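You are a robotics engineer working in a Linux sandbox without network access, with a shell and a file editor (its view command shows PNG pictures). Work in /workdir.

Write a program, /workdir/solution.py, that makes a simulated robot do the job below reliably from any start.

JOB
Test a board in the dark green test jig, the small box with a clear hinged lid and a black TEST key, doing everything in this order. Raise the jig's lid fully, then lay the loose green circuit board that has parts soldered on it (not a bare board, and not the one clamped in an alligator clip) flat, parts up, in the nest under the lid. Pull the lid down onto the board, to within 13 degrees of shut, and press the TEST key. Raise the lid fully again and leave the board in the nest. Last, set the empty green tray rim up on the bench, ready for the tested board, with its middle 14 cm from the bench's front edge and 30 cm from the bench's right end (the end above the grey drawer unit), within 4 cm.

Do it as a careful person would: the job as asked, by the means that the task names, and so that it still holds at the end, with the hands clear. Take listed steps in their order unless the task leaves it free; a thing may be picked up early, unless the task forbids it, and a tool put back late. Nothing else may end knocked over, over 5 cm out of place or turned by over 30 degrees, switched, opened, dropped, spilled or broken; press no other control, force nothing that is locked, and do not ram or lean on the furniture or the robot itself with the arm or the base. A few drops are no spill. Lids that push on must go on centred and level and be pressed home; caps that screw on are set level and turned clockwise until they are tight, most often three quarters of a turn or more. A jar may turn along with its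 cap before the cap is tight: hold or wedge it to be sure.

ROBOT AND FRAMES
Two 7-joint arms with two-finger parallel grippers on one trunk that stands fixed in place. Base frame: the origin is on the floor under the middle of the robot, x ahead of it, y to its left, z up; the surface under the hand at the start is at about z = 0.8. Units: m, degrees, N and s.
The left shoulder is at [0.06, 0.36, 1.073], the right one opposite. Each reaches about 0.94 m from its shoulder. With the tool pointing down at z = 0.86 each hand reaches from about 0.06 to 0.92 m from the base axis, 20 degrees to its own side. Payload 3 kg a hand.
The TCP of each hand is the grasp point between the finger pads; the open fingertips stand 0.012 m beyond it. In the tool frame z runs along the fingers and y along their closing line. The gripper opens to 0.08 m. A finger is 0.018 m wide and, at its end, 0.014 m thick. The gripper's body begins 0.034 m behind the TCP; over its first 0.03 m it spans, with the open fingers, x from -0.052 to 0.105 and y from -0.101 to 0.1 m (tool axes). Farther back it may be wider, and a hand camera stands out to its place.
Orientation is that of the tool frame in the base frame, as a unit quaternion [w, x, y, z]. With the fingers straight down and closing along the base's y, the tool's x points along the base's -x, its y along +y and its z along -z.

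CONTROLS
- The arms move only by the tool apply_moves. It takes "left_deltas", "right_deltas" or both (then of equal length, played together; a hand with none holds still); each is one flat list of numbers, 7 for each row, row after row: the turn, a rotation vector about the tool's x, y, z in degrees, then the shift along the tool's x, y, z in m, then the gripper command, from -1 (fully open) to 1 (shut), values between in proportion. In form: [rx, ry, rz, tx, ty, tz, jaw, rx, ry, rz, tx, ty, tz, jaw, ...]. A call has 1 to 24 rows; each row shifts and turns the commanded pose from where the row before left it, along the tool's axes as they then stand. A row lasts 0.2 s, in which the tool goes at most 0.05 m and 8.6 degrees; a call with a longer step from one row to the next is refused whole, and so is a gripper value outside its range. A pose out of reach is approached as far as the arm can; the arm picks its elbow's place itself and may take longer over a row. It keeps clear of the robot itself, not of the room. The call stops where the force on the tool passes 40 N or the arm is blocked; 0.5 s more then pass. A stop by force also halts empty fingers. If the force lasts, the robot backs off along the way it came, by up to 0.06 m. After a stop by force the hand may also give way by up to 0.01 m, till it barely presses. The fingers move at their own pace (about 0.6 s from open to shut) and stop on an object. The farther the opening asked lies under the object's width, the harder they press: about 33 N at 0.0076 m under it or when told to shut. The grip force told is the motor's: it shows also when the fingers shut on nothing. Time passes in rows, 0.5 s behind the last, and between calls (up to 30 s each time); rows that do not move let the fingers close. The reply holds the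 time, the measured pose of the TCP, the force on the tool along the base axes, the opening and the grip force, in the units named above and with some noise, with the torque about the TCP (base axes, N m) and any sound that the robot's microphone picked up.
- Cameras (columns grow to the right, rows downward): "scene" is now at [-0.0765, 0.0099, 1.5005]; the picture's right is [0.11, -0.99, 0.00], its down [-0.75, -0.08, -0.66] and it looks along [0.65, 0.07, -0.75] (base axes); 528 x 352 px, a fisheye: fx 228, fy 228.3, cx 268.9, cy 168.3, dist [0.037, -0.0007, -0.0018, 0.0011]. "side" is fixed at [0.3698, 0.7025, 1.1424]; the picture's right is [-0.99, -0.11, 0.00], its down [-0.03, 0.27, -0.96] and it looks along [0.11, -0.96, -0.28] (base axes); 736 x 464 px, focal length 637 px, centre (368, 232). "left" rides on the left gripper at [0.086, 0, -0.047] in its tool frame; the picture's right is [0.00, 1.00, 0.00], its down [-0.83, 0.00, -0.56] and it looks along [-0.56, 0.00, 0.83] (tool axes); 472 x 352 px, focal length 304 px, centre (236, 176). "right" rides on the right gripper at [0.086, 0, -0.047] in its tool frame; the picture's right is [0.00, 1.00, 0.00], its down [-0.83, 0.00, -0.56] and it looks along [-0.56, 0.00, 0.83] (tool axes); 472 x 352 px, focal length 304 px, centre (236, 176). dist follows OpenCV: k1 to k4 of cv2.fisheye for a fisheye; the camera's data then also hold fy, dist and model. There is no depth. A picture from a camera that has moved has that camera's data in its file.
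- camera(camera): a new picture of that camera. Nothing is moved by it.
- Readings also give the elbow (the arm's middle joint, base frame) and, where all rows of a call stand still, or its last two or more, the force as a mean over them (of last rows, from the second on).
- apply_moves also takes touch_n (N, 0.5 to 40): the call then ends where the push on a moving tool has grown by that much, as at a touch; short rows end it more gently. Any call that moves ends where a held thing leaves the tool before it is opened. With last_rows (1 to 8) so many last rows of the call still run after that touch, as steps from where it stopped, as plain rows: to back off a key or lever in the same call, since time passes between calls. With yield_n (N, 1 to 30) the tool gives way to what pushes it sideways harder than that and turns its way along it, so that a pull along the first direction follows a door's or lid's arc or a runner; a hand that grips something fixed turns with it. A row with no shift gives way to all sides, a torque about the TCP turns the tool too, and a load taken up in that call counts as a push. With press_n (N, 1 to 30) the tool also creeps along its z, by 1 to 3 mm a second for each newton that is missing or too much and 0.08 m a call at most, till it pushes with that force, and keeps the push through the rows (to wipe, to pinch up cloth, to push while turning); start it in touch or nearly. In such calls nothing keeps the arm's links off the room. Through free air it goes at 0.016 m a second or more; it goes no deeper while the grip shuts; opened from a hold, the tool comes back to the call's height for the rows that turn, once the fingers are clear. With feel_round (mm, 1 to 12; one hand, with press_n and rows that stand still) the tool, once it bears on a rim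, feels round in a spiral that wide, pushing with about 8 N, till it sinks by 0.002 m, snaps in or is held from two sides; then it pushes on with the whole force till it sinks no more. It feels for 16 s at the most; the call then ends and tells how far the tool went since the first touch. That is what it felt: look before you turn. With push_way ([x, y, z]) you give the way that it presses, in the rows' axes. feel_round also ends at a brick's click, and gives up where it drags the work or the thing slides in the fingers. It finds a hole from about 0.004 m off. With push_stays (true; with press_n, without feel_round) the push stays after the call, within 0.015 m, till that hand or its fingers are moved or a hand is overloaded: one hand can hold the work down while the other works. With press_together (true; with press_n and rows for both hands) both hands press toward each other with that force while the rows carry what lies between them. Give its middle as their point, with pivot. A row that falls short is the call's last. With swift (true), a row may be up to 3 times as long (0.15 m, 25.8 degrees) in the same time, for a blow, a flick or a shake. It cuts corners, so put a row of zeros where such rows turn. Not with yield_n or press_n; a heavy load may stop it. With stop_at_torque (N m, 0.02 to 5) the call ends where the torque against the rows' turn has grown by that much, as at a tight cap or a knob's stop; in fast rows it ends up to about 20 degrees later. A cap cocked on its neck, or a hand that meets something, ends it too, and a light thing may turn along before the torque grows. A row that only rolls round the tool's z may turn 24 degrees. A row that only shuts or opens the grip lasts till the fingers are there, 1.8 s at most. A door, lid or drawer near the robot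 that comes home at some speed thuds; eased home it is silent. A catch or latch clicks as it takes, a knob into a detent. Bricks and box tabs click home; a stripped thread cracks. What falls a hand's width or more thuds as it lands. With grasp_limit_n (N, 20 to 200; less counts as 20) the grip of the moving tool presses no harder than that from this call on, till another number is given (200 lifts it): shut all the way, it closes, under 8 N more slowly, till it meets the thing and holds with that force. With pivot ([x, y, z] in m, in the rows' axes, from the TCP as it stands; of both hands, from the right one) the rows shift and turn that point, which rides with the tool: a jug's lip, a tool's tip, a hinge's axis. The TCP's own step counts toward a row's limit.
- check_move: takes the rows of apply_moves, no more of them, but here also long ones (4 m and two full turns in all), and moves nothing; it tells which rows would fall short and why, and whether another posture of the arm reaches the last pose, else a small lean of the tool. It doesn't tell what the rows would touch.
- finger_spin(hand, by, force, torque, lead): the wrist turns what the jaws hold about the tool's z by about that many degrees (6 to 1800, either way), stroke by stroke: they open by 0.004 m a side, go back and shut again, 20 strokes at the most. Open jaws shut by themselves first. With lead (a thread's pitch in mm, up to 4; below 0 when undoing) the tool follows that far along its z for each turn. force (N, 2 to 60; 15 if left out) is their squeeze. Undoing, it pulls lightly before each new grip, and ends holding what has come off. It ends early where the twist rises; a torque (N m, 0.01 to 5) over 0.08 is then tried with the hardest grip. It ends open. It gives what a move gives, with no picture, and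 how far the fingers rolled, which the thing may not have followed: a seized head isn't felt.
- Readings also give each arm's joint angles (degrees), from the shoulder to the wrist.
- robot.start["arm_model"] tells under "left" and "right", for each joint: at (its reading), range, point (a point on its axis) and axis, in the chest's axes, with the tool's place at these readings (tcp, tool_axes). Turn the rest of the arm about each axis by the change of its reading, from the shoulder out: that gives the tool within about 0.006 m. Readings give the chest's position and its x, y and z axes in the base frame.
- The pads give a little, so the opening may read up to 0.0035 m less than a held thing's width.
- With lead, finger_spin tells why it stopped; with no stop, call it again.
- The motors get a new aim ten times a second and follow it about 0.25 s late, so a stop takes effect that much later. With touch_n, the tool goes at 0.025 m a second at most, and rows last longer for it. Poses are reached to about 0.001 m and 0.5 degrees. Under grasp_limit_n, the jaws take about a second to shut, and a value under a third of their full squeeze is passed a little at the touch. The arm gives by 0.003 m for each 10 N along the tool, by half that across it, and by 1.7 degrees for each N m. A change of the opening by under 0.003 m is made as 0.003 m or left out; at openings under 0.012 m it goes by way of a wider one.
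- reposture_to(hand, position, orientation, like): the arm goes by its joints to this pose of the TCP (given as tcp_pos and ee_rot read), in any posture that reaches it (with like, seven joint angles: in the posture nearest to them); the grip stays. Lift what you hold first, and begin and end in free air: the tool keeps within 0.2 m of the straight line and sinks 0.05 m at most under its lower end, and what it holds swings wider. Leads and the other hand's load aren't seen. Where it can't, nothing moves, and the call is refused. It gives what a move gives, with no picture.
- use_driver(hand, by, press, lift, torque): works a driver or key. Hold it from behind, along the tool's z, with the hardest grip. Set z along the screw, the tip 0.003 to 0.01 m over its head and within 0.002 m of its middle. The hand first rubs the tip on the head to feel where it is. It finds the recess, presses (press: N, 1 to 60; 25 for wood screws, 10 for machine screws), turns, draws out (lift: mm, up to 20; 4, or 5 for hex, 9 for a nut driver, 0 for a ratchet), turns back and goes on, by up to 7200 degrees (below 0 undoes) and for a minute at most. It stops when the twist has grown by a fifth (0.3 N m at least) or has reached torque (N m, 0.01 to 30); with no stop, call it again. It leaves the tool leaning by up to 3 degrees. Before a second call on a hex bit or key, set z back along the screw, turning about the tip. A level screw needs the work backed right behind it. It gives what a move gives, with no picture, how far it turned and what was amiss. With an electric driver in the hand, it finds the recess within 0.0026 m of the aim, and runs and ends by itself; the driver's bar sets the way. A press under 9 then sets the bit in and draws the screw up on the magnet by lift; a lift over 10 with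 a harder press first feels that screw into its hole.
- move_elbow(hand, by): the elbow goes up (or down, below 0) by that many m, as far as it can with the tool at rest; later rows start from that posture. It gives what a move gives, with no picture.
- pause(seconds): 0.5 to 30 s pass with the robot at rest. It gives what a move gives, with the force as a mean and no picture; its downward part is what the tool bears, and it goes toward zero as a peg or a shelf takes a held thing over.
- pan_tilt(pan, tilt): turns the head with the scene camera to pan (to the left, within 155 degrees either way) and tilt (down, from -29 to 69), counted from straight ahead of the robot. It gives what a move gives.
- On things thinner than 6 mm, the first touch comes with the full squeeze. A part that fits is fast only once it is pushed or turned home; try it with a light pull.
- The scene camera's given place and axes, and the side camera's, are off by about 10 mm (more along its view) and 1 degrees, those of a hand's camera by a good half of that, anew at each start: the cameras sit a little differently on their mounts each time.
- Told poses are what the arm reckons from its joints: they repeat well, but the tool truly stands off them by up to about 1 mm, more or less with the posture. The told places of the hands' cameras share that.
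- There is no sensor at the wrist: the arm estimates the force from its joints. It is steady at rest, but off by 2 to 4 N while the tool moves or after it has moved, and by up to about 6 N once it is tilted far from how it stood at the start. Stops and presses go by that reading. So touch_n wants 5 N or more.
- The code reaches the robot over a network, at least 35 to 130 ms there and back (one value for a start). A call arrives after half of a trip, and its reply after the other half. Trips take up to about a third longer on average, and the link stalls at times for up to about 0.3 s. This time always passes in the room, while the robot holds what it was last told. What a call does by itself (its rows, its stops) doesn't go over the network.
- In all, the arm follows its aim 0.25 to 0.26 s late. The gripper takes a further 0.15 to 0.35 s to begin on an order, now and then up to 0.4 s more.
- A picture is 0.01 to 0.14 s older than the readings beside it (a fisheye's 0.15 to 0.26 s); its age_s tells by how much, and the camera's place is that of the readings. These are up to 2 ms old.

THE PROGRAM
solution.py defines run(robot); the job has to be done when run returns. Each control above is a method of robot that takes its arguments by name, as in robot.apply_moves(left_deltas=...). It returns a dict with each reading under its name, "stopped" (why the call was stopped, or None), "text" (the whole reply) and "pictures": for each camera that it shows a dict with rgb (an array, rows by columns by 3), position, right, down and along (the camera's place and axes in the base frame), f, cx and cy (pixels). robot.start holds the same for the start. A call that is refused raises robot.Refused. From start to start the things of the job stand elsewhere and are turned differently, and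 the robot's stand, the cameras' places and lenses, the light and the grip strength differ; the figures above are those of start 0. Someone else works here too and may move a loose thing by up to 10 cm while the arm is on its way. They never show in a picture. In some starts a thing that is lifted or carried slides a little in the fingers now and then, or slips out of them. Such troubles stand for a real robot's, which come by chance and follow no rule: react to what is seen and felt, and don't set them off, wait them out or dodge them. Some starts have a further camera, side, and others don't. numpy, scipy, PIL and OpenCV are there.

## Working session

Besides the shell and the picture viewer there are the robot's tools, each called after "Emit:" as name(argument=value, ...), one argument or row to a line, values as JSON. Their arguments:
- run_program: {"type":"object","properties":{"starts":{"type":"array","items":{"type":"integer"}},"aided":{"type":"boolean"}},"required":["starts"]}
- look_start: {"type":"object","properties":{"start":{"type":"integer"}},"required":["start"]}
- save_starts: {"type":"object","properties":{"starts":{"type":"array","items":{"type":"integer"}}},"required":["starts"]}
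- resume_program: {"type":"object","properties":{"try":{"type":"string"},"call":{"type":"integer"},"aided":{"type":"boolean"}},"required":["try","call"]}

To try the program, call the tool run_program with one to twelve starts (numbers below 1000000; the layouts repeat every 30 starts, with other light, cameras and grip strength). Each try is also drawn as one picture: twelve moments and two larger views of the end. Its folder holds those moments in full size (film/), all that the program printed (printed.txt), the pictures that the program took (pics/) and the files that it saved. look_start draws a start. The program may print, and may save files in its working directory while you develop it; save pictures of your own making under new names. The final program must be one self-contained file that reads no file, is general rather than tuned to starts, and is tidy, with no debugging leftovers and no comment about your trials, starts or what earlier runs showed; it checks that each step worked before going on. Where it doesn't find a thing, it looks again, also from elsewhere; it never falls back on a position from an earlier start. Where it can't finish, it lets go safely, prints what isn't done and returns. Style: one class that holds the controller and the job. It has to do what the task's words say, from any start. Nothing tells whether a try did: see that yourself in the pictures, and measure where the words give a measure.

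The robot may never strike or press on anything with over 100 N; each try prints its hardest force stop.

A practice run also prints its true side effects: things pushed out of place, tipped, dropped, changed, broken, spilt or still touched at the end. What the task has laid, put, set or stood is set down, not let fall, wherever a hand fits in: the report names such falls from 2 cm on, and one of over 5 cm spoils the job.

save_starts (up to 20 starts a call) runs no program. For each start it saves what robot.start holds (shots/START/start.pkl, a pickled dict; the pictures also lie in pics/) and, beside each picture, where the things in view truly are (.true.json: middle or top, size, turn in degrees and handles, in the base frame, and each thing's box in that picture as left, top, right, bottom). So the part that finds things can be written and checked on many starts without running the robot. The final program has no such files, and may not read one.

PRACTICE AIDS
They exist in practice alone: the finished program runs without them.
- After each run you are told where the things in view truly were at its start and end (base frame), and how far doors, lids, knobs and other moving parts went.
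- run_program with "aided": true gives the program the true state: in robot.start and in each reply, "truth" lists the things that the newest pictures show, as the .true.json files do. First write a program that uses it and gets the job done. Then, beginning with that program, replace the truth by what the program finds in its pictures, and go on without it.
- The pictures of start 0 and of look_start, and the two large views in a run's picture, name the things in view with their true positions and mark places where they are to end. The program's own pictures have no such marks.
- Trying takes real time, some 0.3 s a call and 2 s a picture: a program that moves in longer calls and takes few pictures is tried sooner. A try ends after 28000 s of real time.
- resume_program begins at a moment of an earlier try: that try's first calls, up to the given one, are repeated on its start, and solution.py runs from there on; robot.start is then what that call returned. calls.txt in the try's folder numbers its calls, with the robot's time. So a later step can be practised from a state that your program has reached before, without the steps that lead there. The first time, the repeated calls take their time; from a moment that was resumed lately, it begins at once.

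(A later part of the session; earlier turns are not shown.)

```bash
cd /workdir && cat dev/p4_job.py | head -520
```

```text
class BoardTest:
    """The controller of both arms and the job. A step that can't be done raises RuntimeError."""

    def __init__(self, robot):
        self.robot = robot
        self.readings = dict(robot.start)
        self.openings = {hand: FULLY_OPEN for hand in SIDE}
        self.postures = {hand: list(robot.start[f"{hand}_joint angles"]) for hand in SIDE}
        self.mounts = {hand: np.zeros(6) for hand in SIDE}
        self.shots = {hand: [] for hand in SIDE}
        self.views = []
        self.loaded = None
        self.jig = self.tray = self.room = self.bare = None
        for hand in SIDE:
            self.shoot(hand, robot.start)

    def run(self):
        steps = [
            ("find the test jig", self.find_jig),
            ("raise the lid", self.open_jig),
            ("lay the board in the nest", self.load_jig),
            ("pull the lid down", lambda: self.swing_lid(0)),
            ("press the TEST key", self.press_key),
            ("raise the lid again, the board left in the nest", self.reopen_jig),
            ("set the tray ready", self.set_tray),
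        ]
        for index, (_, step) in enumerate(steps):
            try:
                step()
            except (RuntimeError, self.robot.Refused) as trouble:
                print(f"Stopped: {trouble}. Not done: {'; '.join(name for name, _ in steps[index:])}.")
                break
        else:
            print("The board is tested and lies in the open jig; the tray stands ready.")
        self.withdraw()

    # Controller

    def call(self, control, **arguments):
        reply = getattr(self.robot, control)(**arguments)
        self.readings.update(reply)
        return reply

    def pose(self, hand):
        w, x, y, z = self.readings[f"{hand}_ee_rot"]
        turn = Rotation.from_quat([x, y, z, w]) * Rotation.from_matrix(DOWN)
        return np.r_[self.readings[f"{hand}_tcp_pos"], turn.as_euler("ZYX", degrees=True)]

    def opening(self, hand):
        return self.readings[f"{hand}_opening"]

    def move(self, hand, *way, step=0.045, **options):
        """Leads a hand from its measured pose through some poses; tells why it stopped, if it did."""
        rows = deltas(subdivide([self.pose(hand), *way], step), self.openings[hand])
        for first in range(0, len(rows), 24):
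            options[f"{hand}_deltas"] = rows[first:first + 24].ravel().tolist()
            stopped = self.call("apply_moves", **options)["stopped"]
            if stopped:
                return stopped
        return None

    def settle(self, hand, pose, tolerance=0.5 * MM):
        """Takes out, sideways, what the arm's friction left of the way to a pose."""
        for _ in range(8):
            here = self.pose(hand)
            error = (pose - here) * [1, 1, 0, 1, 0, 0]
            if apart(pose, here) < tolerance and abs(error[3]) < 0.7 or self.move(hand, here + 0.7 * error):
                break

    def grip(self, hand, opening, **options):
        self.openings[hand] = opening
        self.move(hand, self.pose(hand), **options)

    def touch_down(self, hand, z, depth):
        """Sinks past a height till the hand or its load touches; tells how far over it, or None."""
        here = self.pose(hand)
        stopped = self.move(hand, raised(here, z - depth - here[2]), step=MM, touch_n=5)
        return self.pose(hand)[2] - z if stopped else None

    def in_reach(self, hand, *way):
        self.park(OTHER[hand])
        rows = deltas(subdivide([self.pose(hand), *way], 1.0, 90), self.openings[hand])
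        try:
            reply = self.robot.check_move(**{f"{hand}_deltas": rows.ravel().tolist()})
        except self.robot.Refused:
            return False
        return "every row is in reach" in reply["text"]

    def way_over(self, hand, pose):
        """Up, across over all that stands about the work, and down to a pose."""
        start = self.pose(hand)
        level = max(start[2], pose[2], BENCH_Z + 0.16)
        return raised(start, level - start[2]), raised(pose, level - pose[2]), pose

    def fly(self, hand, pose):
        """Goes to a pose over the work; tells whether it got there."""
        for attempt in range(3):
            near = attempt and apart(self.pose(hand), pose) < 0.02
            stopped = self.move(hand, *([pose] if near else self.way_over(hand, pose)))
            error = np.abs(self.pose(hand) - pose)
            if not stopped and error[:3].max() < 6 * MM and error[3:].max() < 3:
                return True
        return False

    def travel(self, hand, pose, opening):
        """Clears the other hand away, then goes to a pose with the fingers at an opening."""
        self.park(OTHER[hand])
        self.openings[hand] = opening
        return self.fly(hand, pose)

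    def unwind(self, hand):
        """Brings an arm, high over the bench, back to the posture that it began in."""
        if abs(self.readings[f"{hand}_joint angles"][2] - self.postures[hand][2]) > 25:
            try:
                self.call("reposture_to", hand=hand, position=self.readings[f"{hand}_tcp_pos"],
                          orientation=self.readings[f"{hand}_ee_rot"], like=self.postures[hand])
            except self.robot.Refused:
                pass

    def park(self, hand):
        home = np.array([0.40, SIDE[hand] * 0.48, 1.10, 0, 0, 0])
        if np.linalg.norm((self.pose(hand) - home)[:3]) > 0.02:
            self.fly(hand, home)
            self.unwind(hand)

    def withdraw(self):
        """Sets down what a hand may still hold, and takes both hands clear."""
        if self.loaded:
            hand, opening = self.loaded
            self.touch_down(hand, self.pose(hand)[2], 0.08)
            self.release(hand, opening)
        for hand in SIDE:
            self.park(hand)

    def release(self, hand, opening):
        self.grip(hand, opening, grasp_limit_n=200)
        self.loaded = None
        self.move(hand, raised(self.pose(hand), 0.03), step=0.015)

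    # Looking

    def shoot(self, hand, reply=None):
        """A hand camera's picture; the first few with open fingers also tell how the camera sits."""
        picture = (reply or self.call("camera", camera=hand))["pictures"][hand]
        axes = Rotation.from_matrix(np.c_[picture["right"], picture["down"], picture["along"]])
        pose = self.pose(hand)
        shot = SimpleNamespace(
            rgb=np.ascontiguousarray(picture["rgb"], np.uint8), tcp=pose[:3], tool=attitude(pose),
            eye=pose[:3] + attitude(pose) @ CAMERA_AT, axes=axes.as_matrix(), f=picture["f"],
            centre=np.array([picture["cx"], picture["cy"]]) - 0.5, opening=self.opening(hand))
        if shot.opening > FULLY_OPEN - MM and len(self.shots[hand]) < 9:
            self.shots[hand].append(shot)
            if len(self.shots[hand]) > 3:
                self.mounts[hand] = fit_mount(self.shots[hand], self.mounts[hand])
        return shot

    def look(self, hand, pose=None):
        if pose is not None:
            self.travel(hand, pose, FULLY_OPEN)
        return mounted(self.shoot(hand), self.mounts[hand])

    def look_down(self, hand, target, distance):
        """A view of a spot from as steeply above as the arm reaches with ease."""
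        for pitch in (72, 60, 50):
            pose = looking_at(target, distance, 0, pitch)
            if self.in_reach(hand, *self.way_over(hand, pose)):
                break
        return self.look(hand, pose)

    def survey(self, hand, places):
        shots = []
        for x, y, pitch in places:
            self.travel(hand, pose_with(CAMERA_AT, [x, y, SURVEY_Z], 0, pitch - CAMERA_PITCH), FULLY_OPEN)
            shots.append(self.shoot(hand))
        views = [mounted(shot, self.mounts[hand]) for shot in shots]
        self.views += views
        return views

    # The jig

    def find_jig(self):
        for places in (SURVEY, WIDER_SURVEY):
            fits = sightings(self.survey("right", places["right"]), A_JIG)
            if fits:
                self.jig = fits[0]
                return
        raise RuntimeError("the jig isn't to be seen")

    def inspect_jig(self):
        """Measures where the jig, which slides easily, now stands; gives the view."""
        for height, reach, span in ((0.20, 0.025, 12), (0.28, 0.12, 60), (0.20, 0.025, 12)):
            eye = placed(self.jig, [-0.055, 0, height])
            view = self.look("right", pose_with(CAMERA_AT, eye, self.jig.yaw, 69 - CAMERA_PITCH))
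            fit = locate(view, JIG, self.jig, reach, span)
            if fit.score > 0.5:
                moved, self.jig = apart(fit.at, self.jig.at), fit
                if height < 0.25 and moved < 0.02:
                    return view
        raise RuntimeError("the jig isn't where it was")

    def swing_lid(self, goal):
        """Takes the lid lightly by its tab, which turns between the pads, to an end of its arc."""
        def at(angle):
            tab = lid_tab(self.jig, angle, radius + MM * angle / LID_OPEN)
            return pose_with(np.array([-4, 0, 8]) * MM, tab, self.jig.yaw, -22)

        radius = 77 * MM
        for attempt in range(6):
            view = self.inspect_jig()
            angle = lid_angle(view, self.jig)
            if angle is not None and (angle >= goal - 3 if goal else angle <= 4):
                return view
            if angle is None:
                angle = goal if attempt % 2 else LID_OPEN - goal
            start, end = np.clip(angle, 0, LID_OPEN), max(goal + 1, 3)
            clear = self.jig.axes @ [-0.01, 0, 0.03]
            if not self.travel("right", shifted(at(start), clear), 0.04):
                continue
            self.move("right", shifted(at(start), clear / 4), step=0.01, touch_n=10)
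            if self.move("right", at(start), step=2 * MM, touch_n=8):
                radius += 1.5 * MM
            else:
                self.settle("right", at(start), 0.8 * MM)
                self.grip("right", 22.7 * MM)
                if self.readings["right_finger_force"] > 1.5:
                    count = int(abs(end - start) / 5) + 2
                    self.move("right", *map(at, np.linspace(start, end, count)[1:]))
                self.grip("right", 0.04)
            self.move("right", shifted(self.pose("right"), clear), step=0.02)
        raise RuntimeError("the lid doesn't follow")

    def press_key(self):
        """Pushes forward and down at once: that keeps the light jig from sliding away."""
        def at(ahead, up):
            spot = placed(self.jig, KEY + np.array([ahead, 0, up]) * MM)
            return pose_with(np.array([-9, 0, 12]) * MM, spot, self.jig.yaw, -12)

        def display(margin):
            self.travel("right", at(-10, 18), 0.0)
            return display_text(self.look("right"), self.jig, margin)

        before = display(0)
        for depth in (5, 6, 7, 9):
            self.move("right", at(-6, 2), step=5 * MM)
            self.settle("right", at(-6, 2), 0.8 * MM)
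            self.move("right", at(-1, 2), at(depth, -3), step=2 * MM)
            self.move("right", at(-10, -2), at(-12, 8), step=8 * MM)
            self.call("pause", seconds=4)
            self.swing_lid(0)
            if cv2.matchTemplate(display(6 * MM), before, cv2.TM_CCOEFF_NORMED).max() < 0.75:
                return
        raise RuntimeError("the display doesn't answer the key")

    def open_jig(self):
        """Raises the lid fully; gives the board, if it lies on the jig."""
        return self.board_on_jig(self.swing_lid(LID_OPEN))

    def reopen_jig(self):
        board = self.open_jig()
        if board is None or not self.seated(board, SEATED[-1] * MM + 0.2 * MM):
            self.seat_board(board or self.seat())

    # The board

    def seat(self):
        return frame(placed(self.jig, SEAT), self.jig.yaw)

    def fences(self):
        return [placed(self.jig, corners(box)) for box, _ in FENCES]

    def board_on_jig(self, view):
        """The board, if a view shows it on the jig; measures the nest in the same view."""
        ignored = self.fences() + [placed(self.jig, corners(box)) for box in BESIDE_JIG]
        board = locate(view, BOARD, self.seat(), 0.012, 18, ignored)
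        if board.score < 0.45:
            board = locate(view, BOARD, frame(placed(self.jig, [-0.012, 0, MM]), 0), 0.045, 180, ignored)
        covers = [placed(board, corners((-11.8, 12, -18, 18.2, 0, 2)))] if board.score > 0.45 else []
        nest = match(view, FENCES, self.jig, 3 * MM, [0], 0.2 * MM, covers)
        if nest.score > 0.4:
            self.jig = nest
        return board if covers else None

    def seated(self, board, play):
        """Whether the board lies between the fences."""
        ends = within(self.jig, placed(board, [[0, -0.01, 0], [0, 0.01, 0]]))
        return np.abs(ends[:, :2] - [[0, -0.01], [0, 0.01]]).max() < play

    def find_board(self):
        """The loose board with parts: unlike a clamped one, all views put it at one place."""
        fits = []
        for hand, places in (("left", SURVEY), ("left", WIDER_SURVEY), ("right", SURVEY),
                             ("right", WIDER_SURVEY)):
            fits += sightings(self.survey(hand, places[hand]), A_BOARD)
            for first, second in combinations(fits, 2):
                if apart(first.eye, second.eye) > 0.08 and apart(first.at, second.at) < 8 * MM:
                    return first
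        raise RuntimeError("the board isn't to be seen")

    def refind_board(self, hand, last):
        """The board from close by, where it was last or wherever it has got to."""
        for distance in (0.19, 0.32, 0.19):
            if hand == "right" and apart(last.at, self.jig.at) < 0.09:
                view = self.inspect_jig()
                board = self.board_on_jig(view)
                if board:
                    return board
                last = frame([*last.at[:2], BENCH_Z], last.yaw)
            view = self.look_down(hand, last.at, distance)
            fits = [locate(view, BOARD, last, 0.015, 12)]
            if fits[0].score < 0.55:
                fits = [locate(view, BOARD, last, 0.05, 180)]
                fits += sightings([view], A_BOARD)
            best = max(fits, key=lambda fit: fit.score)
            if best.score > 0.55:
                if distance < 0.25 and apart(best.at, last.at) < 0.04:
                    return best
                last = best
        return None

    def map_room(self, board):
        """Maps what stands round the board from several sides, and where the bench is bare."""
        for yaw, pitch, distance in ((-50, 58, 0.38), (0, 76, 0.30), (50, 62, 0.33), (80, 42, 0.36)):
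            pose = looking_at(board.at + [0.02, 0, 0], distance, yaw, pitch)
            if self.in_reach("left", *self.way_over("left", pose)):
                self.views.append(self.look("left", pose))
        self.room = heights(self.views)
        paint(self.room, board, (-20, 22, -26, 26, 0, 0), BENCH_Z)
        self.tray = next(iter(sightings(self.views, A_TRAY)), None)
        if self.tray:
            paint(self.room, self.tray, (-65, 65, -50, 50, 0, 0), BENCH_Z)
        wood = np.any([on_map(view, BENCH_Z, is_wood(view.rgb) * unhidden(view)) for view in self.views], 0)
        paint(wood.view(np.uint8), self.jig, OPEN_JIG[0], 0)
        self.bare = ndimage.distance_transform_edt(ndimage.binary_closing(wood)) * CELL

    def terrain(self):
        """The map with the open jig drawn in where it now stands."""
        chart = self.room.copy()
        paint(chart, self.jig, (-110, 110, -100, 90, 0, 0), BENCH_Z)
        for box in OPEN_JIG:
            paint(chart, self.jig, box, JIG_TOP + box[5] * MM)
        return chart

    def near_enough(self, hand, place, distance):
        return apart(place, SHOULDER * [1, SIDE[hand]]) < distance

    def resting_place(self, hand, board, grasp):
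        """Where on bare bench a hand can lay the board for the right hand to take its socket."""
        chart = self.terrain()
        roomy = self.bare > 0.035
        roomy[np.arange(len(roomy)) % 5 > 0] = roomy[:, np.arange(roomy.shape[1]) % 5 > 0] = False
        places = [place for place in spots(roomy, BENCH_Z) if self.near_enough("right", place, 0.71)
                  and place[0] < self.jig.at[0] - 0.1 and lookup(self.bare, [place - [0.04, 0, 0]])[0] > 0.02]
        yaw = self.jig.yaw + np.clip(wrap(self.jig.yaw + grasp.turn), -90, 90) - wrap(self.jig.yaw + grasp.turn)
        if abs(wrap(yaw - self.jig.yaw)) > 45:
            return None
        points = hand_points(grasp.opening)
        for place in sorted(places, key=lambda place: apart(place, board.at))[:150]:
            rest = frame(place, yaw)
            poses = (carried(grasp.pose, board, rest), board_grasps(rest)[0].pose)
            if min(clearance(chart, shifted(pose, [0.01, 0, 0]), points) for pose in poses) > 8 * MM:
                return rest
        return None

    def plan_grasp(self, board, hands, failed):
        """The clearest grasp in reach, with its hand and with where it brings the board."""
        chart, options = self.terrain(), []
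        for rank, grasp in enumerate(board_grasps(board)):
            room = min(clearance(chart, grasp.pose, hand_points(grasp.opening)), 8 * MM)
            merit = room - 0.2 * MM * rank - sum(
                (3 if way == grasp.way else 1) * MM for way in failed if way[0] == grasp.kind)
            for hand in hands:
                if self.near_enough(hand, board.at, 0.82) and abs(grasp.pose[3]) < 150:
                    direct = hand == "right" and grasp.kind == "socket" and grasp.turn == 0
                    handy = 0.1 * MM * (SIDE[hand] * board.at[1] > 0)
                    options.append((merit + handy + 4 * MM * direct, hand, direct, grasp))
        for _, hand, direct, grasp in sorted(options, key=lambda option: -option[0]):
            goal = self.seat() if direct else self.resting_place(hand, board, grasp)
            if goal is None:
                continue
            if self.in_reach(hand, *self.way_over(hand, grasp.pose), carried(grasp.pose, board, goal)):
                return SimpleNamespace(**vars(grasp), hand=hand, direct=direct, goal=goal)
        raise RuntimeError("no grasp reaches the board")

    def pick_board(self, board, grasp, doubts):
        """Pinches the board; gives how it then lies, or None if it has moved or isn't held."""
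        hand, seen = grasp.hand, board
        self.travel(hand, raised(grasp.pose, 0.09), grasp.opening)
        if self.move(hand, raised(grasp.pose, 0.022), step=0.01, touch_n=12):
            return None
        close = locate(self.look(hand), BOARD, seen, 8 * MM, 6, self.fences())
        at, miss = triangulate(seen, close)
        if close.score > 0.25 and miss < 2.5 * MM and abs(at[2] - seen.at[2]) < 6 * MM:
            board = frame(at, seen.yaw)
        elif doubts:
            return None
        pose = carried(grasp.pose, seen, board)
        if self.move(hand, raised(pose, 5 * MM), step=0.01):
            return None
        self.settle(hand, pose)
        over = self.touch_down(hand, pose[2], 5 * MM)
        if over is None or over > 3.5 * MM:
            return None
        if grasp.press:
            self.move(hand, raised(self.pose(hand), -grasp.press))
        self.grip(hand, grasp.squeeze, **({} if grasp.squeeze else {"grasp_limit_n": 20}))
        if not self.holds(hand, grasp.width):
            self.release(hand, grasp.opening)
            return None
        self.loaded = hand, grasp.opening
        held = self.pose(hand)
        board = frame(board.at, held[3] - grasp.turn)
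        squared = within(board, held[:3] + attitude(held) @ [0, 0, 12 * MM])
        if grasp.kind == "socket":
            return frame(placed(board, [0, squared[1] - SOCKET_Y, 0]), board.yaw)
        return frame(placed(board, [squared[0], 0, 0]), board.yaw)

    def holds(self, hand, width):
        return abs(self.opening(hand) - width) < 1.8 * MM and self.readings[f"{hand}_finger_force"] > 5

    def carry(self, hand, goal, load):
        """Carries low, over bare bench where it can, rising only for what is in the way."""
        chart, start = self.terrain(), self.pose(hand)
        body = hand_points(self.opening(hand))
        routes = [[start, goal]]
        for lane in self.jig.at[0] - np.arange(0.10, 0.23, 0.015):
            routes.append([start, np.r_[lane, start[1:]], np.r_[lane, goal[1:]], goal])
        best = None
        for route in routes:
            poses = np.array(subdivide(route, 0.012))
            under = [pose[:3] + load @ attitude(pose).T for pose in poses]
            floor = np.array([BENCH_Z + 17 * MM - points[:, 2].min() for points in under])
            need = [6 * MM - clearance(chart, pose, np.vstack([body, load])) for pose in poses]
            lift = np.maximum(need, floor) - floor
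            poses[:, 2] = ndimage.maximum_filter1d(poses[:, 2] + floor + lift, 3, mode="nearest")
            clutter = [np.clip(1 - lookup(self.bare, points).min() / 0.015, 0, 1) for points in under]
            cost = np.sum(1 + 2 * np.array(clutter) + lift / 0.008)
            if best is None or cost < best[0]:
                best = cost, poses
        poses = best[1]
        return self.move(hand, raised(start, poses[0, 2] - start[2]), *poses[1:], step=0.015)

    def shed(self, hand, grasp):
        """Lets the board go, and feels whether it has stayed behind: it can cling to a finger."""
        low = self.pose(hand)
        for _ in range(4):
            self.grip(hand, grasp.opening)
            self.move(hand, raised(low, 9 * MM), step=2 * MM)
            self.grip(hand, grasp.squeeze)
            if not self.holds(hand, grasp.width):
                break
            self.move(hand, raised(low, MM), step=3 * MM)
        self.release(hand, grasp.opening)

    def put_board(self, board, grasp):
        """Brings the held board to its goal; gives where it is then to be looked for."""
        hand, held = grasp.hand, self.pose(grasp.hand)
        load = (placed(board, lattice((-13, 17, -19, 19, 0, 0))) - held[:3]) @ attitude(held)
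        pose = carried(held, board, grasp.goal)
        stopped = self.carry(hand, raised(pose, 8 * MM), load)
        if not stopped and not self.move(hand, raised(pose, 4 * MM), step=4 * MM, touch_n=8):
            self.settle(hand, pose, 0.5 * MM if grasp.direct else 2 * MM)
        if self.holds(hand, grasp.width):
            self.touch_down(hand, pose[2], 0.05 if stopped else -MM)
        here = self.pose(hand)
        self.shed(hand, grasp)
        middle = here[:3] + attitude(here) @ attitude(held).T @ (board.at - held[:3])
        return frame([*middle[:2], BENCH_Z], board.yaw + here[3] - held[3])

    def load_jig(self):
        board = self.find_board()
        self.map_room(board)
        self.seat_board(board)

    def bed_board(self, board):
        """Draws the board round the nest's middle with a fingertip, so that it drops off any fence."""
        pose = pose_with(np.array([9, 14, 12]) * MM, placed(board, [-2 * MM, 0, MM]), self.jig.yaw, -19, -8)
        self.travel("right", raised(pose, 0.03), 0.0)
        self.move("right", raised(pose, 6 * MM), step=8 * MM)
        self.settle("right", pose, MM)
        over = self.touch_down("right", pose[2], 5 * MM)
        if over is not None and over < 5 * MM:
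            pressed = raised(self.pose("right"), -1.3 * MM)
            middle = shifted(pressed, self.seat().at - board.at)
            circle = [shifted(middle, about("z", turn) @ [2 * MM, 0, 0]) for turn in range(0, 361, 45)]
            self.move("right", pressed, middle, *circle, middle, raised(middle, 6 * MM), step=2 * MM)
        self.move("right", raised(self.pose("right"), 0.03), step=0.01)

    def seat_board(self, board):
        failed, rubs = [], 0
        for _ in range(18):
            on_jig = apart(board.at, self.jig.at) < 0.09
            hand = "right" if on_jig else self.plan_grasp(board, SIDE, failed).hand
            seen = self.refind_board(hand, board)
            if seen is None:
                board = self.find_board()
                continue
            moved, board = apart(seen.at, board.at) > 0.01, seen
            if moved:
                failed = []
                if not on_jig:
                    continue
            if board.at[2] > JIG_TOP:
                if self.seated(board, SEATED[rubs] * MM):
                    return
                square = abs(wrap(board.yaw - self.jig.yaw)) < 10 and apart(board.at, self.jig.at) < 0.015
                if rubs < 3 and square or len(failed) > 1:
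                    self.bed_board(board)
                    failed, rubs = [], min(rubs + 1, 3)
                    continue
            grasp = self.plan_grasp(board, [hand], failed)
            held = self.pick_board(board, grasp, len(failed) < 2)
            if held is None:
                failed.append(grasp.way)
            else:
                board, failed, rubs = self.put_board(held, grasp), [], 0
        raise RuntimeError("the board doesn't get into the nest")

    # The tray
```

```bash
cd /workdir && cat dev/p4_job.py | sed -n '520,600p'; cat dev/p2_vision.py
```

```text
    # The tray

    def find_corner(self):
        corner = frame([0.3, -0.45, BENCH_Z], 0)
        for _ in range(5):
            over = placed(corner, [0.06, 0.07, 0])
            found, whole = bench_corner(self.look("right", looking_at(over, 0.33, 0, 84)))
            if found is None:
                corner = frame(placed(corner, [0.05, 0.1, 0]), 0)
            elif whole and apart(found.at, corner.at) < 0.08:
                return found
            else:
                corner = found
        raise RuntimeError("the bench's front right corner isn't to be seen")

    def find_tray(self, last):
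        """The tray from close by, where it was last or wherever it has got to."""
        for places in (None, None, SURVEY, None, WIDER_SURVEY, None):
            if places:
                views = self.survey("right", places["right"])
            elif last is not None:
                views = [self.look_down("right", last.at, 0.27)]
            else:
                continue
            fits = sightings(views, A_TRAY)
            if fits and not places and apart(fits[0].at, last.at) < 0.05:
                return fits[0]
            last = fits[0] if fits else None
        raise RuntimeError("the tray isn't to be seen")

    def set_tray(self):
        goal = placed(self.find_corner(), TRAY_FROM_CORNER)
        tray, chart, opening, wall = self.tray, self.terrain(), 0.025, 2.5 * MM
        for _ in range(8):
            tray = self.find_tray(tray)
            if apart(tray.at, goal) < 0.012:
                return
            ready = frame(goal, tray.yaw)

            def merit(pose):
                room = min(clearance(chart, end, hand_points(opening))
                           for end in (pose, carried(pose, tray, ready)))
                return min(room, 0.012) - abs(pose[3]) * 5e-5 - apart(pose, SHOULDER * [1, -1]) * 0.005

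            pose = max(tray_grasps(tray), key=merit)
            self.travel("right", raised(pose, 0.09), opening)
            if self.move("right", raised(pose, 0.04), step=0.01, touch_n=12):
                continue
            close = locate(self.look("right"), TRAY, tray, 0.012, 6)
            if close.score < 0.5 or apart(close.at, tray.at) > 6 * MM:
                continue
            if self.move("right", pose, step=4 * MM, touch_n=6) and self.pose("right")[2] > pose[2] + 4 * MM:
                continue
            self.grip("right", 0.0, grasp_limit_n=20)
            if self.holds("right", wall):
                self.loaded = "right", opening
                held = self.pose("right")
                load = (placed(tray, lattice(TRAY[0][0][:4] + (0, 0))) - held[:3]) @ attitude(held)
                down = carried(held, tray, ready)
                self.carry("right", down, load)
                if self.holds("right", wall):
                    self.touch_down("right", down[2], 5 * MM)
                tray = frame([*(tray.at + (self.pose("right") - held)[:3])[:2], BENCH_Z], tray.yaw)
            self.release("right", opening)
        raise RuntimeError("the tray doesn't get to its place")


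def run(robot):
    BoardTest(robot).run()


# Vision. A view is a picture with its camera's place and the pose of the hand that took it.

def mounted(shot, mount):
    """The shot with its camera's place corrected by a shift and a turn."""
    view = SimpleNamespace(**vars(shot))
    view.eye = shot.eye + shot.axes @ mount[:3]
    view.axes = shot.axes @ Rotation.from_rotvec(mount[3:]).as_matrix()
    return view


def project(view, points):
    local = (points - view.eye) @ view.axes
    return local[..., :2] / np.maximum(local[..., 2:], MM) * view.f + view.centre


def pad_corners(shots):
    """Pixels of the open pads' inner tips: the pads alone are dark in every shot."""
    zoom, first = 4, 190
    bright = np.max([shot.rgb[first:].max(2) for shot in shots], 0).astype(np.float32)
    bright = cv2.resize(cv2.GaussianBlur(bright, (0, 0), 0.6), None, fx=zoom, fy=zoom)
    dark = bright < (np.percentile(bright, 2) + np.median(bright)) / 2
    dark = cv2.morphologyEx(dark.astype(np.uint8), cv2.MORPH_OPEN, np.ones((21, 21)))
    labels = ndimage.label(dark)[0]
    tips = []
    for side, half in enumerate(np.array_split(labels, 2, axis=1)):
        pad = labels == np.bincount(half[half > 0], minlength=2)[1:].argmax() + 1
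        row = np.argmax(pad.sum(1) > 15 * zoom)
        band = pad[row + 2 * zoom:row + 6 * zoom]
        columns = np.flatnonzero(band.all(0))[3 * zoom:-3 * zoom]
        if len(columns) == 0:
            return None
        inner = band.argmax(1) if side else band.shape[1] - band[:, ::-1].argmax(1)
        tips.append([inner.mean(), pad[:, columns].argmax(0).mean() + first * zoom])
    return np.array(tips) / zoom - 0.5


def fit_mount(shots, otherwise):
    """The least shift and turn of the camera that put the pads where the shots show them."""
    tips = pad_corners(shots)
    if tips is None:
        return otherwise
    pads = shots[0].tcp + PAD_CORNERS @ shots[0].tool.T

    def misfit(mount):
        return np.r_[(project(mounted(shots[0], mount), pads) - tips).ravel() * 5, mount / 0.006]

    fit = least_squares(misfit, np.zeros(6), x_scale=MM)
    return fit.x if fit.cost < 20 else otherwise


def unhidden(view, covers=()):
    """1 where the picture shows the room, 0 behind the fingers and other sets of points."""
    inner = view.opening / MM / 2
    covers = list(covers)
    for side in (-1, 1):
        for box in ((-10, 10, side * (inner - 1), side * (inner + 15), -12, 12),
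                    (-12, 12, side * inner, side * (inner + 28), -30, -12)):
            covers.append(view.tcp + corners(box) @ view.tool.T)
    mask = np.ones(view.rgb.shape[:2], np.uint8)
    for cover in covers:
        cv2.fillConvexPoly(mask, cv2.convexHull(np.rint(project(view, cover)).astype(np.int32)), 0)
    return mask


def rectify(view, image, base, half, step):
    """An image of a view on the plane of a frame: rows run along its x, columns along its y."""
    rows, columns = np.rint(np.asarray(half) / step).astype(int)
    origin = placed(base, [-rows * step, -columns * step, 0]) - view.eye
    plane = np.c_[base.axes[:, 1] * step, base.axes[:, 0] * step, origin]
    lens = np.array([[view.f, 0, view.centre[0]], [0, view.f, view.centre[1]], [0, 0, 1]])
    return cv2.warpPerspective(image, lens @ view.axes.T @ plane, (2 * columns + 1, 2 * rows + 1),
                               flags=cv2.INTER_LINEAR | cv2.WARP_INVERSE_MAP)


def sketch(model, middle, eye, half, step, ground):
    """A model as rectify would show it round a point; both that and the eye in its frame."""
    zoom = 3
    size = 2 * np.rint(half / step).astype(int) + 1
    canvas = np.full((*size * zoom, 3), ground, np.uint8)
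    for box, colour in model:
        points = corners(box)
        flat = eye[:2] + (points[:, :2] - eye[:2]) * eye[2] / (eye[2] - points[:, 2:]) - middle[:2]
        pixels = (((flat / step + size / 2) * zoom - 0.5) * 16).astype(np.int32)[:, ::-1]
        for face, shade in ((pixels, 0.5), (pixels[1::2], 1.0)):
            cv2.fillConvexPoly(canvas, cv2.convexHull(face), [c * shade for c in colour], shift=4)
    small = cv2.resize(canvas, tuple(size[::-1]), interpolation=cv2.INTER_AREA)
    return cv2.GaussianBlur(small, (0, 0), 0.7)


def tones(rgb, step):
    """Fine detail of brightness and two hue ratios: what light and shade change least."""
    red, green, blue = np.log(rgb.astype(np.float32) + 12).transpose(2, 0, 1)
    light = (red + green + blue) / 3
    detail = light - cv2.GaussianBlur(light, (0, 0), 6 * MM / step)
    return np.dstack([detail, red - green, blue - green])


def bounds(model):
    """The middle of a model's footprint and its half sizes, with a margin."""
    points = np.vstack([corners(box) for box, _ in model])[:, :2]
    half = np.ptp(points, axis=0) / 2
    return np.r_[points.min(0) + half, 0], half * 1.08 + 1.5 * MM


def summit(values, index):
    """How far a parabola's top lies from the largest of some values."""
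    if not 0 < index < len(values) - 1:
        return 0.0
    left, middle, right = values[index - 1:index + 2]
    return 0.5 * (right - left) / max(2 * middle - left - right, 1e-9)


def match(view, model, guess, reach, turns, step, covers=()):
    """The frame, shifted by up to reach and turned by one of turns, that fits a view best."""
    middle, half = bounds(model)
    half, slack = np.rint(half / step) * step, int(np.ceil(reach / step))
    mask = unhidden(view, covers)
    scores, places = [], []
    for turn in turns:
        base = frame(placed(guess, middle), guess.yaw + turn)
        image = rectify(view, view.rgb, base, half + slack * step, step)
        seen = rectify(view, mask, base, half + slack * step, step) > 0
        rim = seen.copy()
        rim[slack + 2:-slack - 2, slack + 2:-slack - 2] = False
        if seen.mean() < 0.2:
            scores.append(-1.0)
            places.append(base.at)
            continue
        ground = np.median(image[rim if rim.any() else seen], axis=0)
        image[~seen] = ground
        drawn = sketch(model, middle, within(base, view.eye) + middle, half, step, ground)
        if reach < half.max() / 4:
            drawn[~seen[slack:-slack, slack:-slack]] = ground
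        field = cv2.matchTemplate(tones(image, step), tones(drawn, step), cv2.TM_CCOEFF_NORMED)
        row, column = np.unravel_index(field.argmax(), field.shape)
        peak = np.array([row + summit(field[:, column], row), column + summit(field[row], column)])
        scores.append(float(field.max()))
        places.append(placed(base, [*(peak - slack) * step, 0]))
    best = int(np.argmax(scores))
    yaw = guess.yaw + np.interp(best + summit(scores, best), range(len(turns)), turns)
    fit = frame(places[best] - about("z", yaw) @ middle, yaw)
    fit.score, fit.eye = scores[best], view.eye
    fit.seen = rectify(view, mask, frame(places[best], yaw), half, step).mean()
    return fit


def locate(view, model, guess, reach, span, covers=()):
    """Finds a model within reach (m) and span (degrees) of a guess, coarsely, then finely."""
    step = bounds(model)[1].max() / 30
    coarse = match(view, model, guess, reach, np.arange(-span, span + 1, 6.0), step, covers)
    return match(view, model, coarse, 3 * step, np.linspace(-4.5, 4.5, 7), step / 3, covers)


def triangulate(first, second):
    """Where the lines of sight of two fits of one thing cross, and by how much they miss."""
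    ways = np.c_[first.at - first.eye, second.eye - second.at]
    along = np.linalg.lstsq(ways, second.eye - first.eye, rcond=None)[0]
    near, far = first.eye + along[0] * ways[:, 0], second.eye - along[1] * ways[:, 1]
    return (near + far) / 2, float(np.linalg.norm(near - far))


def lid_angle(view, jig):
    """The lid's angle, from where on its arc the black tab shows."""
    red, green, _ = np.log(cv2.GaussianBlur(view.rgb.astype(np.float32), (0, 0), 0.8) + 12).transpose(2, 0, 1)
    light = red + 3 * np.maximum(green - red, 0)
    angles, contrasts = np.arange(-8, LID_OPEN + 7), []
    for angle in angles:
        tab = lid_tab(jig, angle, 72.7 * MM)
        across = np.cross(tab - view.eye, jig.axes[:, 1])
        across /= np.linalg.norm(across)

        def shade(sideways, lengthways):
            spots = np.array(list(product(sideways, lengthways))) @ [jig.axes[:, 1], across]
            pixels = project(view, tab + spots * MM)
            return ndimage.map_coordinates(light, pixels.T[::-1], order=1, mode="nearest").mean()

        wide, long = np.linspace(-9, 9, 7), np.linspace(-5, 5, 7)
        round_it = [shade([-15], long), shade([15], long), shade(wide, [-9]), shade(wide, [9])]
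        contrasts.append(min(round_it) + np.mean(round_it) - 2 * shade(wide, long))
    best = int(np.argmax(contrasts))
    return float(angles[best]) if contrasts[best] > 0.5 else None


def display_text(view, jig, margin):
    face = SimpleNamespace(at=placed(jig, DISPLAY), axes=jig.axes @ about("y", 90))
    return rectify(view, view.rgb, face, np.array([8, 24]) * MM + margin, 0.5 * MM)[..., 2].copy()
```

```bash
cd /workdir && cat dev/p3_room.py; cat build.sh lg.sh sm.sh an.sh bj.sh
```

```text
# Maps of the bench, with rows along x and columns along y.

def hues(rgb):
    """Log ratios of red and of blue to green, and the brightness."""
    smooth = cv2.GaussianBlur(rgb.astype(np.float32), (0, 0), 0.8)
    red, green, blue = np.log(smooth + 12).transpose(2, 0, 1)
    return red - green, blue - green, smooth.max(2)


def is_wood(rgb):
    red, blue, bright = hues(rgb)
    return (red > 0.05) & (red < 0.7) & (blue < np.where(bright > 230, -0.25, -0.4)) & (bright > 45)


def on_map(view, z, mask):
    return rectify(view, mask.astype(np.uint8), frame([*MAP_MIDDLE, z], 0), MAP_HALF, CELL) > 0


def cells(points):
    return (np.asarray(points)[..., :2] - MAP_MIDDLE + MAP_HALF) / CELL


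def spots(mask, z):
    """The places of a map's marked cells."""
    flat = np.argwhere(mask) * CELL + MAP_MIDDLE - MAP_HALF
    return np.c_[flat, np.full(len(flat), z)]


def lookup(chart, points):
    return ndimage.map_coordinates(chart, cells(points).T, order=0, mode="nearest")


def paint(chart, base, box, value):
    outline = cells(placed(base, corners(box)))[:, ::-1]
    cv2.fillConvexPoly(chart, cv2.convexHull(np.rint(outline).astype(np.int32)), value)


def patches(view, kind):
    """The middles of a view's greenish patches that may be a kind of thing."""
    red, blue, _ = hues(view.rgb)
    middles = []
    for limit in kind.reds:
        green = on_map(view, kind.z, (red < limit) & (blue < kind.blue) & (unhidden(view) > 0))
        green = ndimage.binary_opening(ndimage.binary_closing(green, np.ones((3, 3))), np.ones((4, 4)))
        labels = ndimage.label(green)[0]
        for label, area in enumerate(np.bincount(labels.ravel()) * (CELL * 100) ** 2):
            if label and kind.cm2[0] < area < kind.cm2[1]:
                patch = spots(labels == label, kind.z)
                middle = (patch.min(0) + patch.max(0)) / 2
                if all(apart(middle, other) > 8 * MM for other in middles):
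                    middles.append(middle)
    return middles


def sightings(views, kind):
    """Good fits of a kind of thing in some views, the best first."""
    middle, half = bounds(kind.model)
    fits = [locate(view, kind.model, frame(patch - middle, 0), 0.7 * half.max(), 180)
            for view in views for patch in patches(view, kind)]
    fits = [fit for fit in fits if fit.score > kind.score and fit.seen > 0.9]
    return sorted(fits, key=lambda fit: -fit.score)


def heights(views):
    """How high things stand: where several views look through a spot and none sees the ground.

    Ground is wood and all that is blue or green: the mat, the boards and the tray.
    """
    frames = [unhidden(view) for view in views]
    grounds = [cv2.erode((is_wood(view.rgb) | (hues(view.rgb)[0] < -0.25)) * mask, np.ones((5, 5)))
               for view, mask in zip(views, frames)]
    top = np.full(2 * np.rint(MAP_HALF / CELL).astype(int) + 1, BENCH_Z, np.float32)
    for z in BENCH_Z + np.arange(2, 80, 4) * MM:
        seen = np.sum([on_map(view, z, mask) for view, mask in zip(views, frames)], 0)
        free = np.any([on_map(view, z, mask) for view, mask in zip(views, grounds)], 0)
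        top[(seen >= 3) & ~free] = z
    return ndimage.maximum_filter(top, 3)


def on_level(view, pixels, z):
    """Where the lines of sight through some pixels meet a level plane."""
    ways = np.c_[(pixels - view.centre) / view.f, np.ones(len(pixels))] @ view.axes.T
    return view.eye + ways * (z - view.eye[2]) / ways[:, 2:]


def bench_corner(view):
    """The bench's front right corner as far as a view shows wood, and whether that is all."""
    wood, blue = is_wood(view.rgb), hues(view.rgb)[1]
    if wood.mean() < 0.1:
        return None, False
    wood = ndimage.binary_opening(wood & (blue < 0.55 * np.median(blue[wood])), np.ones((5, 5)))
    labels = ndimage.label(wood)[0]
    bench = labels == np.bincount(labels[labels > 0], minlength=2)[1:].argmax() + 1
    columns = np.flatnonzero(bench.sum(0) > 40)
    if len(columns) < 40:
        return None, False
    tops = bench.argmax(0)[columns]
    rows = np.flatnonzero(bench.sum(1) > 40)
    rows = rows[rows > np.median(tops) + 10][:100]
    if len(rows) < 20:
        return None, False
    lefts = bench.argmax(1)[rows]
    front, end = (cv2.fitLine(on_level(view, pixels, BENCH_Z)[:, :2] / MM, cv2.DIST_L1, 0, 0.01, 0.01).ravel()
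                  for pixels in (np.c_[columns, tops - 0.5], np.c_[lefts - 0.5, rows]))
    along = np.linalg.solve(np.c_[front[:2], -end[:2]], end[2:] - front[2:])[0]
    yaw = wrap(np.degrees(np.arctan2(front[1], front[0])) + 90, 180)
    whole = min(np.median(tops), np.median(lefts)) > 8 and abs(front[:2] @ end[:2]) < 0.1
    return frame([*(front[2:] + along * front[:2]) * MM, BENCH_Z], yaw), whole


def hand_points(opening):
    """Points of the hand that must stay clear; the fingertips may meet low things."""
    inner = opening / MM / 2
    fingers = [(-10, 10, side * inner, side * (inner + 16), -34, -8) for side in (-1, 1)]
    return np.vstack([lattice(box) for box in HAND_BOXES + fingers])


def clearance(chart, pose, points):
    """The least height of some points of the tool over what is mapped under them."""
    points = pose[:3] + points @ attitude(pose).T
    return float((points[:, 2] - lookup(chart, points)).min())


def board_grasps(board):
    """Ways to pinch the board, the surest first: by its socket, or across its long edges.

    All of them keep the fingers off the slide switch.
    """
    socket = dict(kind="socket", opening=15 * MM, squeeze=0.0, width=6.3 * MM, press=0.0)
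    edges = dict(kind="edges", opening=36 * MM, squeeze=18 * MM, width=21.8 * MM, press=1 * MM)
    ways = [(socket, turn, tilt, [-10 * MM, SOCKET_Y, 2 * MM])
            for turn, tilt in ((0, -13), (0, -19), (180, 13), (180, 22))]
    for tilt, turn in product((10, 20, -10, 28, -18), (90, -90)):
        if tilt * turn > 0:
            ways.append((edges, turn, tilt, [0, -4 * MM, 0]))
        elif abs(tilt) > 15:
            ways.append((edges, turn, tilt, [0, -13.5 * MM, 0]))
    return [SimpleNamespace(**kind, turn=turn, way=(kind["kind"], turn, tilt),
                            pose=tip_at(placed(board, touch), board.yaw + turn, tilt))
            for kind, turn, tilt, touch in ways]


def tray_grasps(tray):
    """Ways to pinch a wall of the tray at its middle."""
    walls = [(0, [0, side * 33.7 * MM, 4 * MM]) for side in (-1, 1)]
    walls += [(90, [side * 48.7 * MM, 0, 4 * MM]) for side in (-1, 1)]
    tips = np.array([0, 0, 12]) * MM
    return [pose_with(tips, placed(tray, wall), wrap(tray.yaw + turn, 180), 0) for turn, wall in walls]
#!/bin/bash
cd /workdir
if [ "$1" = final ]; then cat dev/p[0-9]*.py > solution.py; else cat dev/p[0-9]*.py dev/z_debug.py > solution.py; fi
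python -c "import ast;ast.parse(open('/workdir/solution.py').read())" && python -c "import runpy;runpy.run_path('/workdir/solution.py')" && echo built
#!/bin/bash
# lg.sh RUN [from] [to]
sed 's/ q\[[^]]*\]//; s/  */ /g; s/\[ /[/g' /workdir/runs/$1/log.txt | cut -c1-${W:-190} | sed -n "${2:-1},${3:-100000}p"
#!/bin/bash
# short summary of a run's decisions
for r in "$@"; do echo "== $r"; sed 's/  */ /g' /workdir/runs/$r/log.txt | grep -E "^ ?(< (plan_grasp|pick_board|board_on_jig|refind_board|lid_angle|find_board|find_tray|touch_down|carry|find_corner)|match1|display|out of reach|.*passed its limit|.*blocked|.*left the tool;|.*short)" | sed -E 's/ q\[[^]]*\]//; s/< //; s/direct=//; s/goal=.*//; s/0\.8[0-9]{3} y/y/; s/(STOP).{0,30}hand\): /\1 /' | cut -c1-${W:-120} | paste -sd'|' | sed 's/| /|/g; s/plan_grasp grasp/G/g; s/refind_board/RF/g; s/pick_board/PK/g; s/board_on_jig/BJ/g; s/touch_down/td/g; s/lid_angle/lid/g; s/\.0000//g; s/match1/m/g'; done
#!/bin/bash
# anomalies of runs
for r in "$@"; do f=/workdir/runs/$r/log.txt
echo "$r picks=$(grep -c '> pick_board' $f) miss=$(grep -c '< pick_board None' $f) slips=$(grep -c 'STOP.*held thing' $f) rubs=$(grep -c '> bed_board' $f) lidlooks=$(grep -c '< lid_angle' $f) lidNone=$(grep -c '< lid_angle None' $f) keys=$(grep -c 'display corr' $f) trays=$(grep -c '> find_tray' $f) finds=$(grep -c '> find_board' $f) hard=$(grep -c 'passed its limit\|blocked' $f) oor=$(grep -c 'out of reach' $f) $(grep '< refind_board' $f | head -3 | sed -E 's/.*<([0-9.]{5})[0-9] (-?[0-9.]{5})[0-9].*/\1,\2/' | uniq | tr '\n' ' ')"; done
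#!/bin/bash
# board vs nest, at each look on the jig
for r in "$@"; do echo "== $r"; python - "$r" <<'PY'
import re,sys
L=open(f'/workdir/runs/{sys.argv[1]}/log.txt').read().split('\n'); cam=nest=None; out=[]
for l in L:
    if ' cam ' in l: cam=l
    if 'match1 4' in l: nest=[float(x) for x in re.search(r'<(\S+) (\S+) \S+ y(\S+)',l).groups()]
    if 'BIAS' in l: out.append(l.strip()[8:])
    if '> bed_board' in l: out.append('RUB')
    if '> pick_board' in l: out.append('pick')
    if '< touch_down' in l: out.append('td'+(l.split()[-1] if 'None' in l else '%.1f'%(1000*float(l.split()[-1]))))
    m=re.search(r'< board_on_jig <(\S+) (\S+) \S+ y(\S+)',l)
    if m:
        b=[float(x) for x in m.groups()]; s='est(%.1f,%.1f,%.1f)'%((b[0]-nest[0])*1e3,(b[1]-nest[1])*1e3,b[2]-nest[2])
        t=re.search(r'B=\[(\S+), (\S+), (\S+)\] y(\S+) t(\S+) N=\[(\S+), (\S+), \S+\] y(\S+)',cam)
        if t:
            v=[float(x) for x in t.groups()]; s+=' true(%.0f,%.0f,y%.0f,z%.0f,T%.0f)'%((v[0]-v[5])*1e3,(v[1]-v[6])*1e3,v[3]-v[7],v[2]*1e3,v[4])
        out.append(s)
print(' '.join(out))
PY
done
```

```bash
cd /workdir && W=260 ./lg.sh 023_start75 120 142; echo; W=260 ./lg.sh 023_start53 140 162; ./an.sh 023_start{39,45,69,75,99,105,53,83,33,36}
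```

```text
 > carry right [0.5908 -0.0957 0.8648 -0.2013 -12.7437 0.0124] arr
 #81 t137 apply r 0.4652 -0.0268 0.8311 [0 -13 0] o6.2/22 F[-2 2 0] 
 #82 t142 apply r 0.5900 -0.0965 0.8630 [0 -13 0] o6.2/22 F[-2 1 0] 
 #83 t142 apply r 0.5907 -0.0960 0.8606 [0 -13 0] o6.2/22 F[-2 -1 -1] {'touch_n': 8} 
 > touch_down right 0.8568 -0.0010
 #84 t144 apply r 0.5907 -0.0959 0.8583 [0 -13 0] o6.2/22 F[-1 0 0] {'touch_n': 5} 
 < touch_down None
 > shed right grasp('socket', 0, -13) right direct=True goal=<0.5953 -0.1101 0.8410 y-0.2>
 #85 t145 apply r 0.5910 -0.0958 0.8581 [0 -13 0] o15.4/0 F[-1 1 1] 
 #86 t147 apply r 0.5904 -0.0962 0.8669 [0 -13 0] o15.4/0 F[-1 1 -1] 
 #87 t148 apply r 0.5905 -0.0962 0.8668 [0 -13 0] o0.0/16 F[-1 1 -1] 
 > release right 0.0150
 #88 t149 apply r 0.5905 -0.0962 0.8668 [0 -13 0] o14.9/0 F[-1 1 -1] {'grasp_limit_n': 200} 
 #89 t150 apply r 0.5906 -0.0963 0.8976 [-1 -13 0] o14.9/0 F[0 1 -2] 
 < put_board <0.5953 -0.1102 0.8000 y-0.4>
 > refind_board right <0.5953 -0.1102 0.8000 y-0.4>
 > inspect_jig 
 #90 t152 apply r 0.6135 -0.1098 0.9726 [0 14 0] o79.9/0 F[-1 0 -1] 
 #91 cam right i=18 B=[0.597, -0.11, 0.843] y-90.0 t0 N=[0.596, -0.11, 0.841] y-90.0 t L=99.2 T=[0.399, -0.066, 0.807] y-74.0 t0
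 < inspect_jig view
 > board_on_jig view
 match1 4 <0.5949 -0.1098 0.8390 y-0.0 s0.94> d=[0.4 0. ]
 < board_on_jig <0.5954 -0.1101 0.8410 y0.0 s0.71>

 #93 t154 apply r 0.6435 -0.1453 0.8642 [0 -13 0] o6.2/32 F[2 -2 -1] 
 #94 t155 apply r 0.6442 -0.1431 0.8610 [0 -13 0] o6.2/31 F[2 -2 0] {'touch_n': 8} 
 #95 t156 apply r 0.6453 -0.1440 0.8609 [0 -13 0] o6.2/31 F[2 -2 0] 
 #96 t156 apply r 0.6447 -0.1437 0.8609 [0 -13 0] o6.2/31 F[2 -2 0] 
 > touch_down right 0.8571 -0.0010
 #97 t158 apply r 0.6446 -0.1437 0.8593 [0 -13 0] o6.2/31 F[2 -3 1] {'touch_n': 5} STOP stopped in row 3 (right hand): the force on the tool changed by as much as was asked; the 
 < touch_down 0.0022
 > shed right grasp('socket', 0, -13) right direct=True goal=<0.6482 -0.1581 0.8410 y-0.0>
 #98 t159 apply r 0.6446 -0.1437 0.8592 [0 -13 0] o15.2/0 F[2 -3 0] 
 #99 t160 apply r 0.6447 -0.1437 0.8682 [0 -13 0] o15.2/0 F[1 -3 0] 
 #100 t162 apply r 0.6447 -0.1436 0.8683 [0 -13 0] o0.0/16 F[1 -3 0] 
 > release right 0.0150
 #101 t163 apply r 0.6447 -0.1436 0.8683 [0 -13 0] o15.0/0 F[1 -3 0] {'grasp_limit_n': 200} 
 #102 t164 apply r 0.6443 -0.1440 0.8978 [0 -13 0] o15.0/0 F[0 -3 -1] 
 < put_board <0.6483 -0.1580 0.8000 y0.4>
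 > refind_board right <0.6483 -0.1580 0.8000 y0.4>
 > inspect_jig 
 #103 t166 apply r 0.6669 -0.1580 0.9743 [0 14 0] o80.0/0 F[-1 -3 -2] 
 #104 cam right i=23 B=[0.649, -0.156, 0.844] y-90.0 t4 N=[0.648, -0.158, 0.841] y-90.0 t L=99.0 T=[0.435, -0.111, 0.807] y-123.0 t0
 < inspect_jig view
 > board_on_jig view
 match1 4 <0.6482 -0.1582 0.8390 y-0.1 s0.91> d=[0.3 -0.1]
 < board_on_jig <0.6488 -0.1569 0.8410 y-0.5 s0.67>
023_start39 picks=2 miss=0 slips=0 rubs=0 lidlooks=7 lidNone=0 keys=1 trays=2 finds=1 hard=0 oor=0 0.589,0.250 0.461,0.219 0.596,-0.061 
023_start45 picks=3 miss=0 slips=1 rubs=0 lidlooks=7 lidNone=0 keys=1 trays=3 finds=1 hard=0 oor=0 0.590,0.199 0.587,0.197 0.586,0.197 
023_start69 picks=2 miss=0 slips=0 rubs=1 lidlooks=7 lidNone=0 keys=1 trays=3 finds=1 hard=0 oor=0 0.589,0.248 0.459,0.219 0.596,-0.061 
023_start75 picks=2 miss=0 slips=0 rubs=0 lidlooks=7 lidNone=0 keys=1 trays=2 finds=1 hard=1 oor=0 0.590,0.199 0.468,0.200 0.595,-0.110 
023_start99 picks=2 miss=0 slips=0 rubs=0 lidlooks=7 lidNone=0 keys=1 trays=2 finds=1 hard=0 oor=0 0.590,0.249 0.460,0.220 0.595,-0.061 
023_start105 picks=2 miss=0 slips=0 rubs=1 lidlooks=7 lidNone=0 keys=1 trays=2 finds=1 hard=0 oor=0 0.591,0.199 0.479,0.200 0.596,-0.107 
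023_start53 picks=3 miss=1 slips=0 rubs=1 lidlooks=7 lidNone=0 keys=1 trays=3 finds=1 hard=1 oor=0 0.638,0.149 0.694,0.165 
023_start83 picks=2 miss=0 slips=0 rubs=0 lidlooks=7 lidNone=0 keys=1 trays=2 finds=1 hard=0 oor=0 0.639,0.149 0.520,0.151 0.646,-0.157 
023_start33 picks=2 miss=0 slips=0 rubs=1 lidlooks=7 lidNone=0 keys=1 trays=3 finds=1 hard=0 oor=0 0.640,0.249 0.479,0.210 0.647,-0.056 
023_start36 picks=4 miss=1 slips=1 rubs=1 lidlooks=7 lidNone=0 keys=1 trays=2 finds=1 hard=0 oor=0 0.640,0.250 0.642,0.250 0.480,0.211 
```

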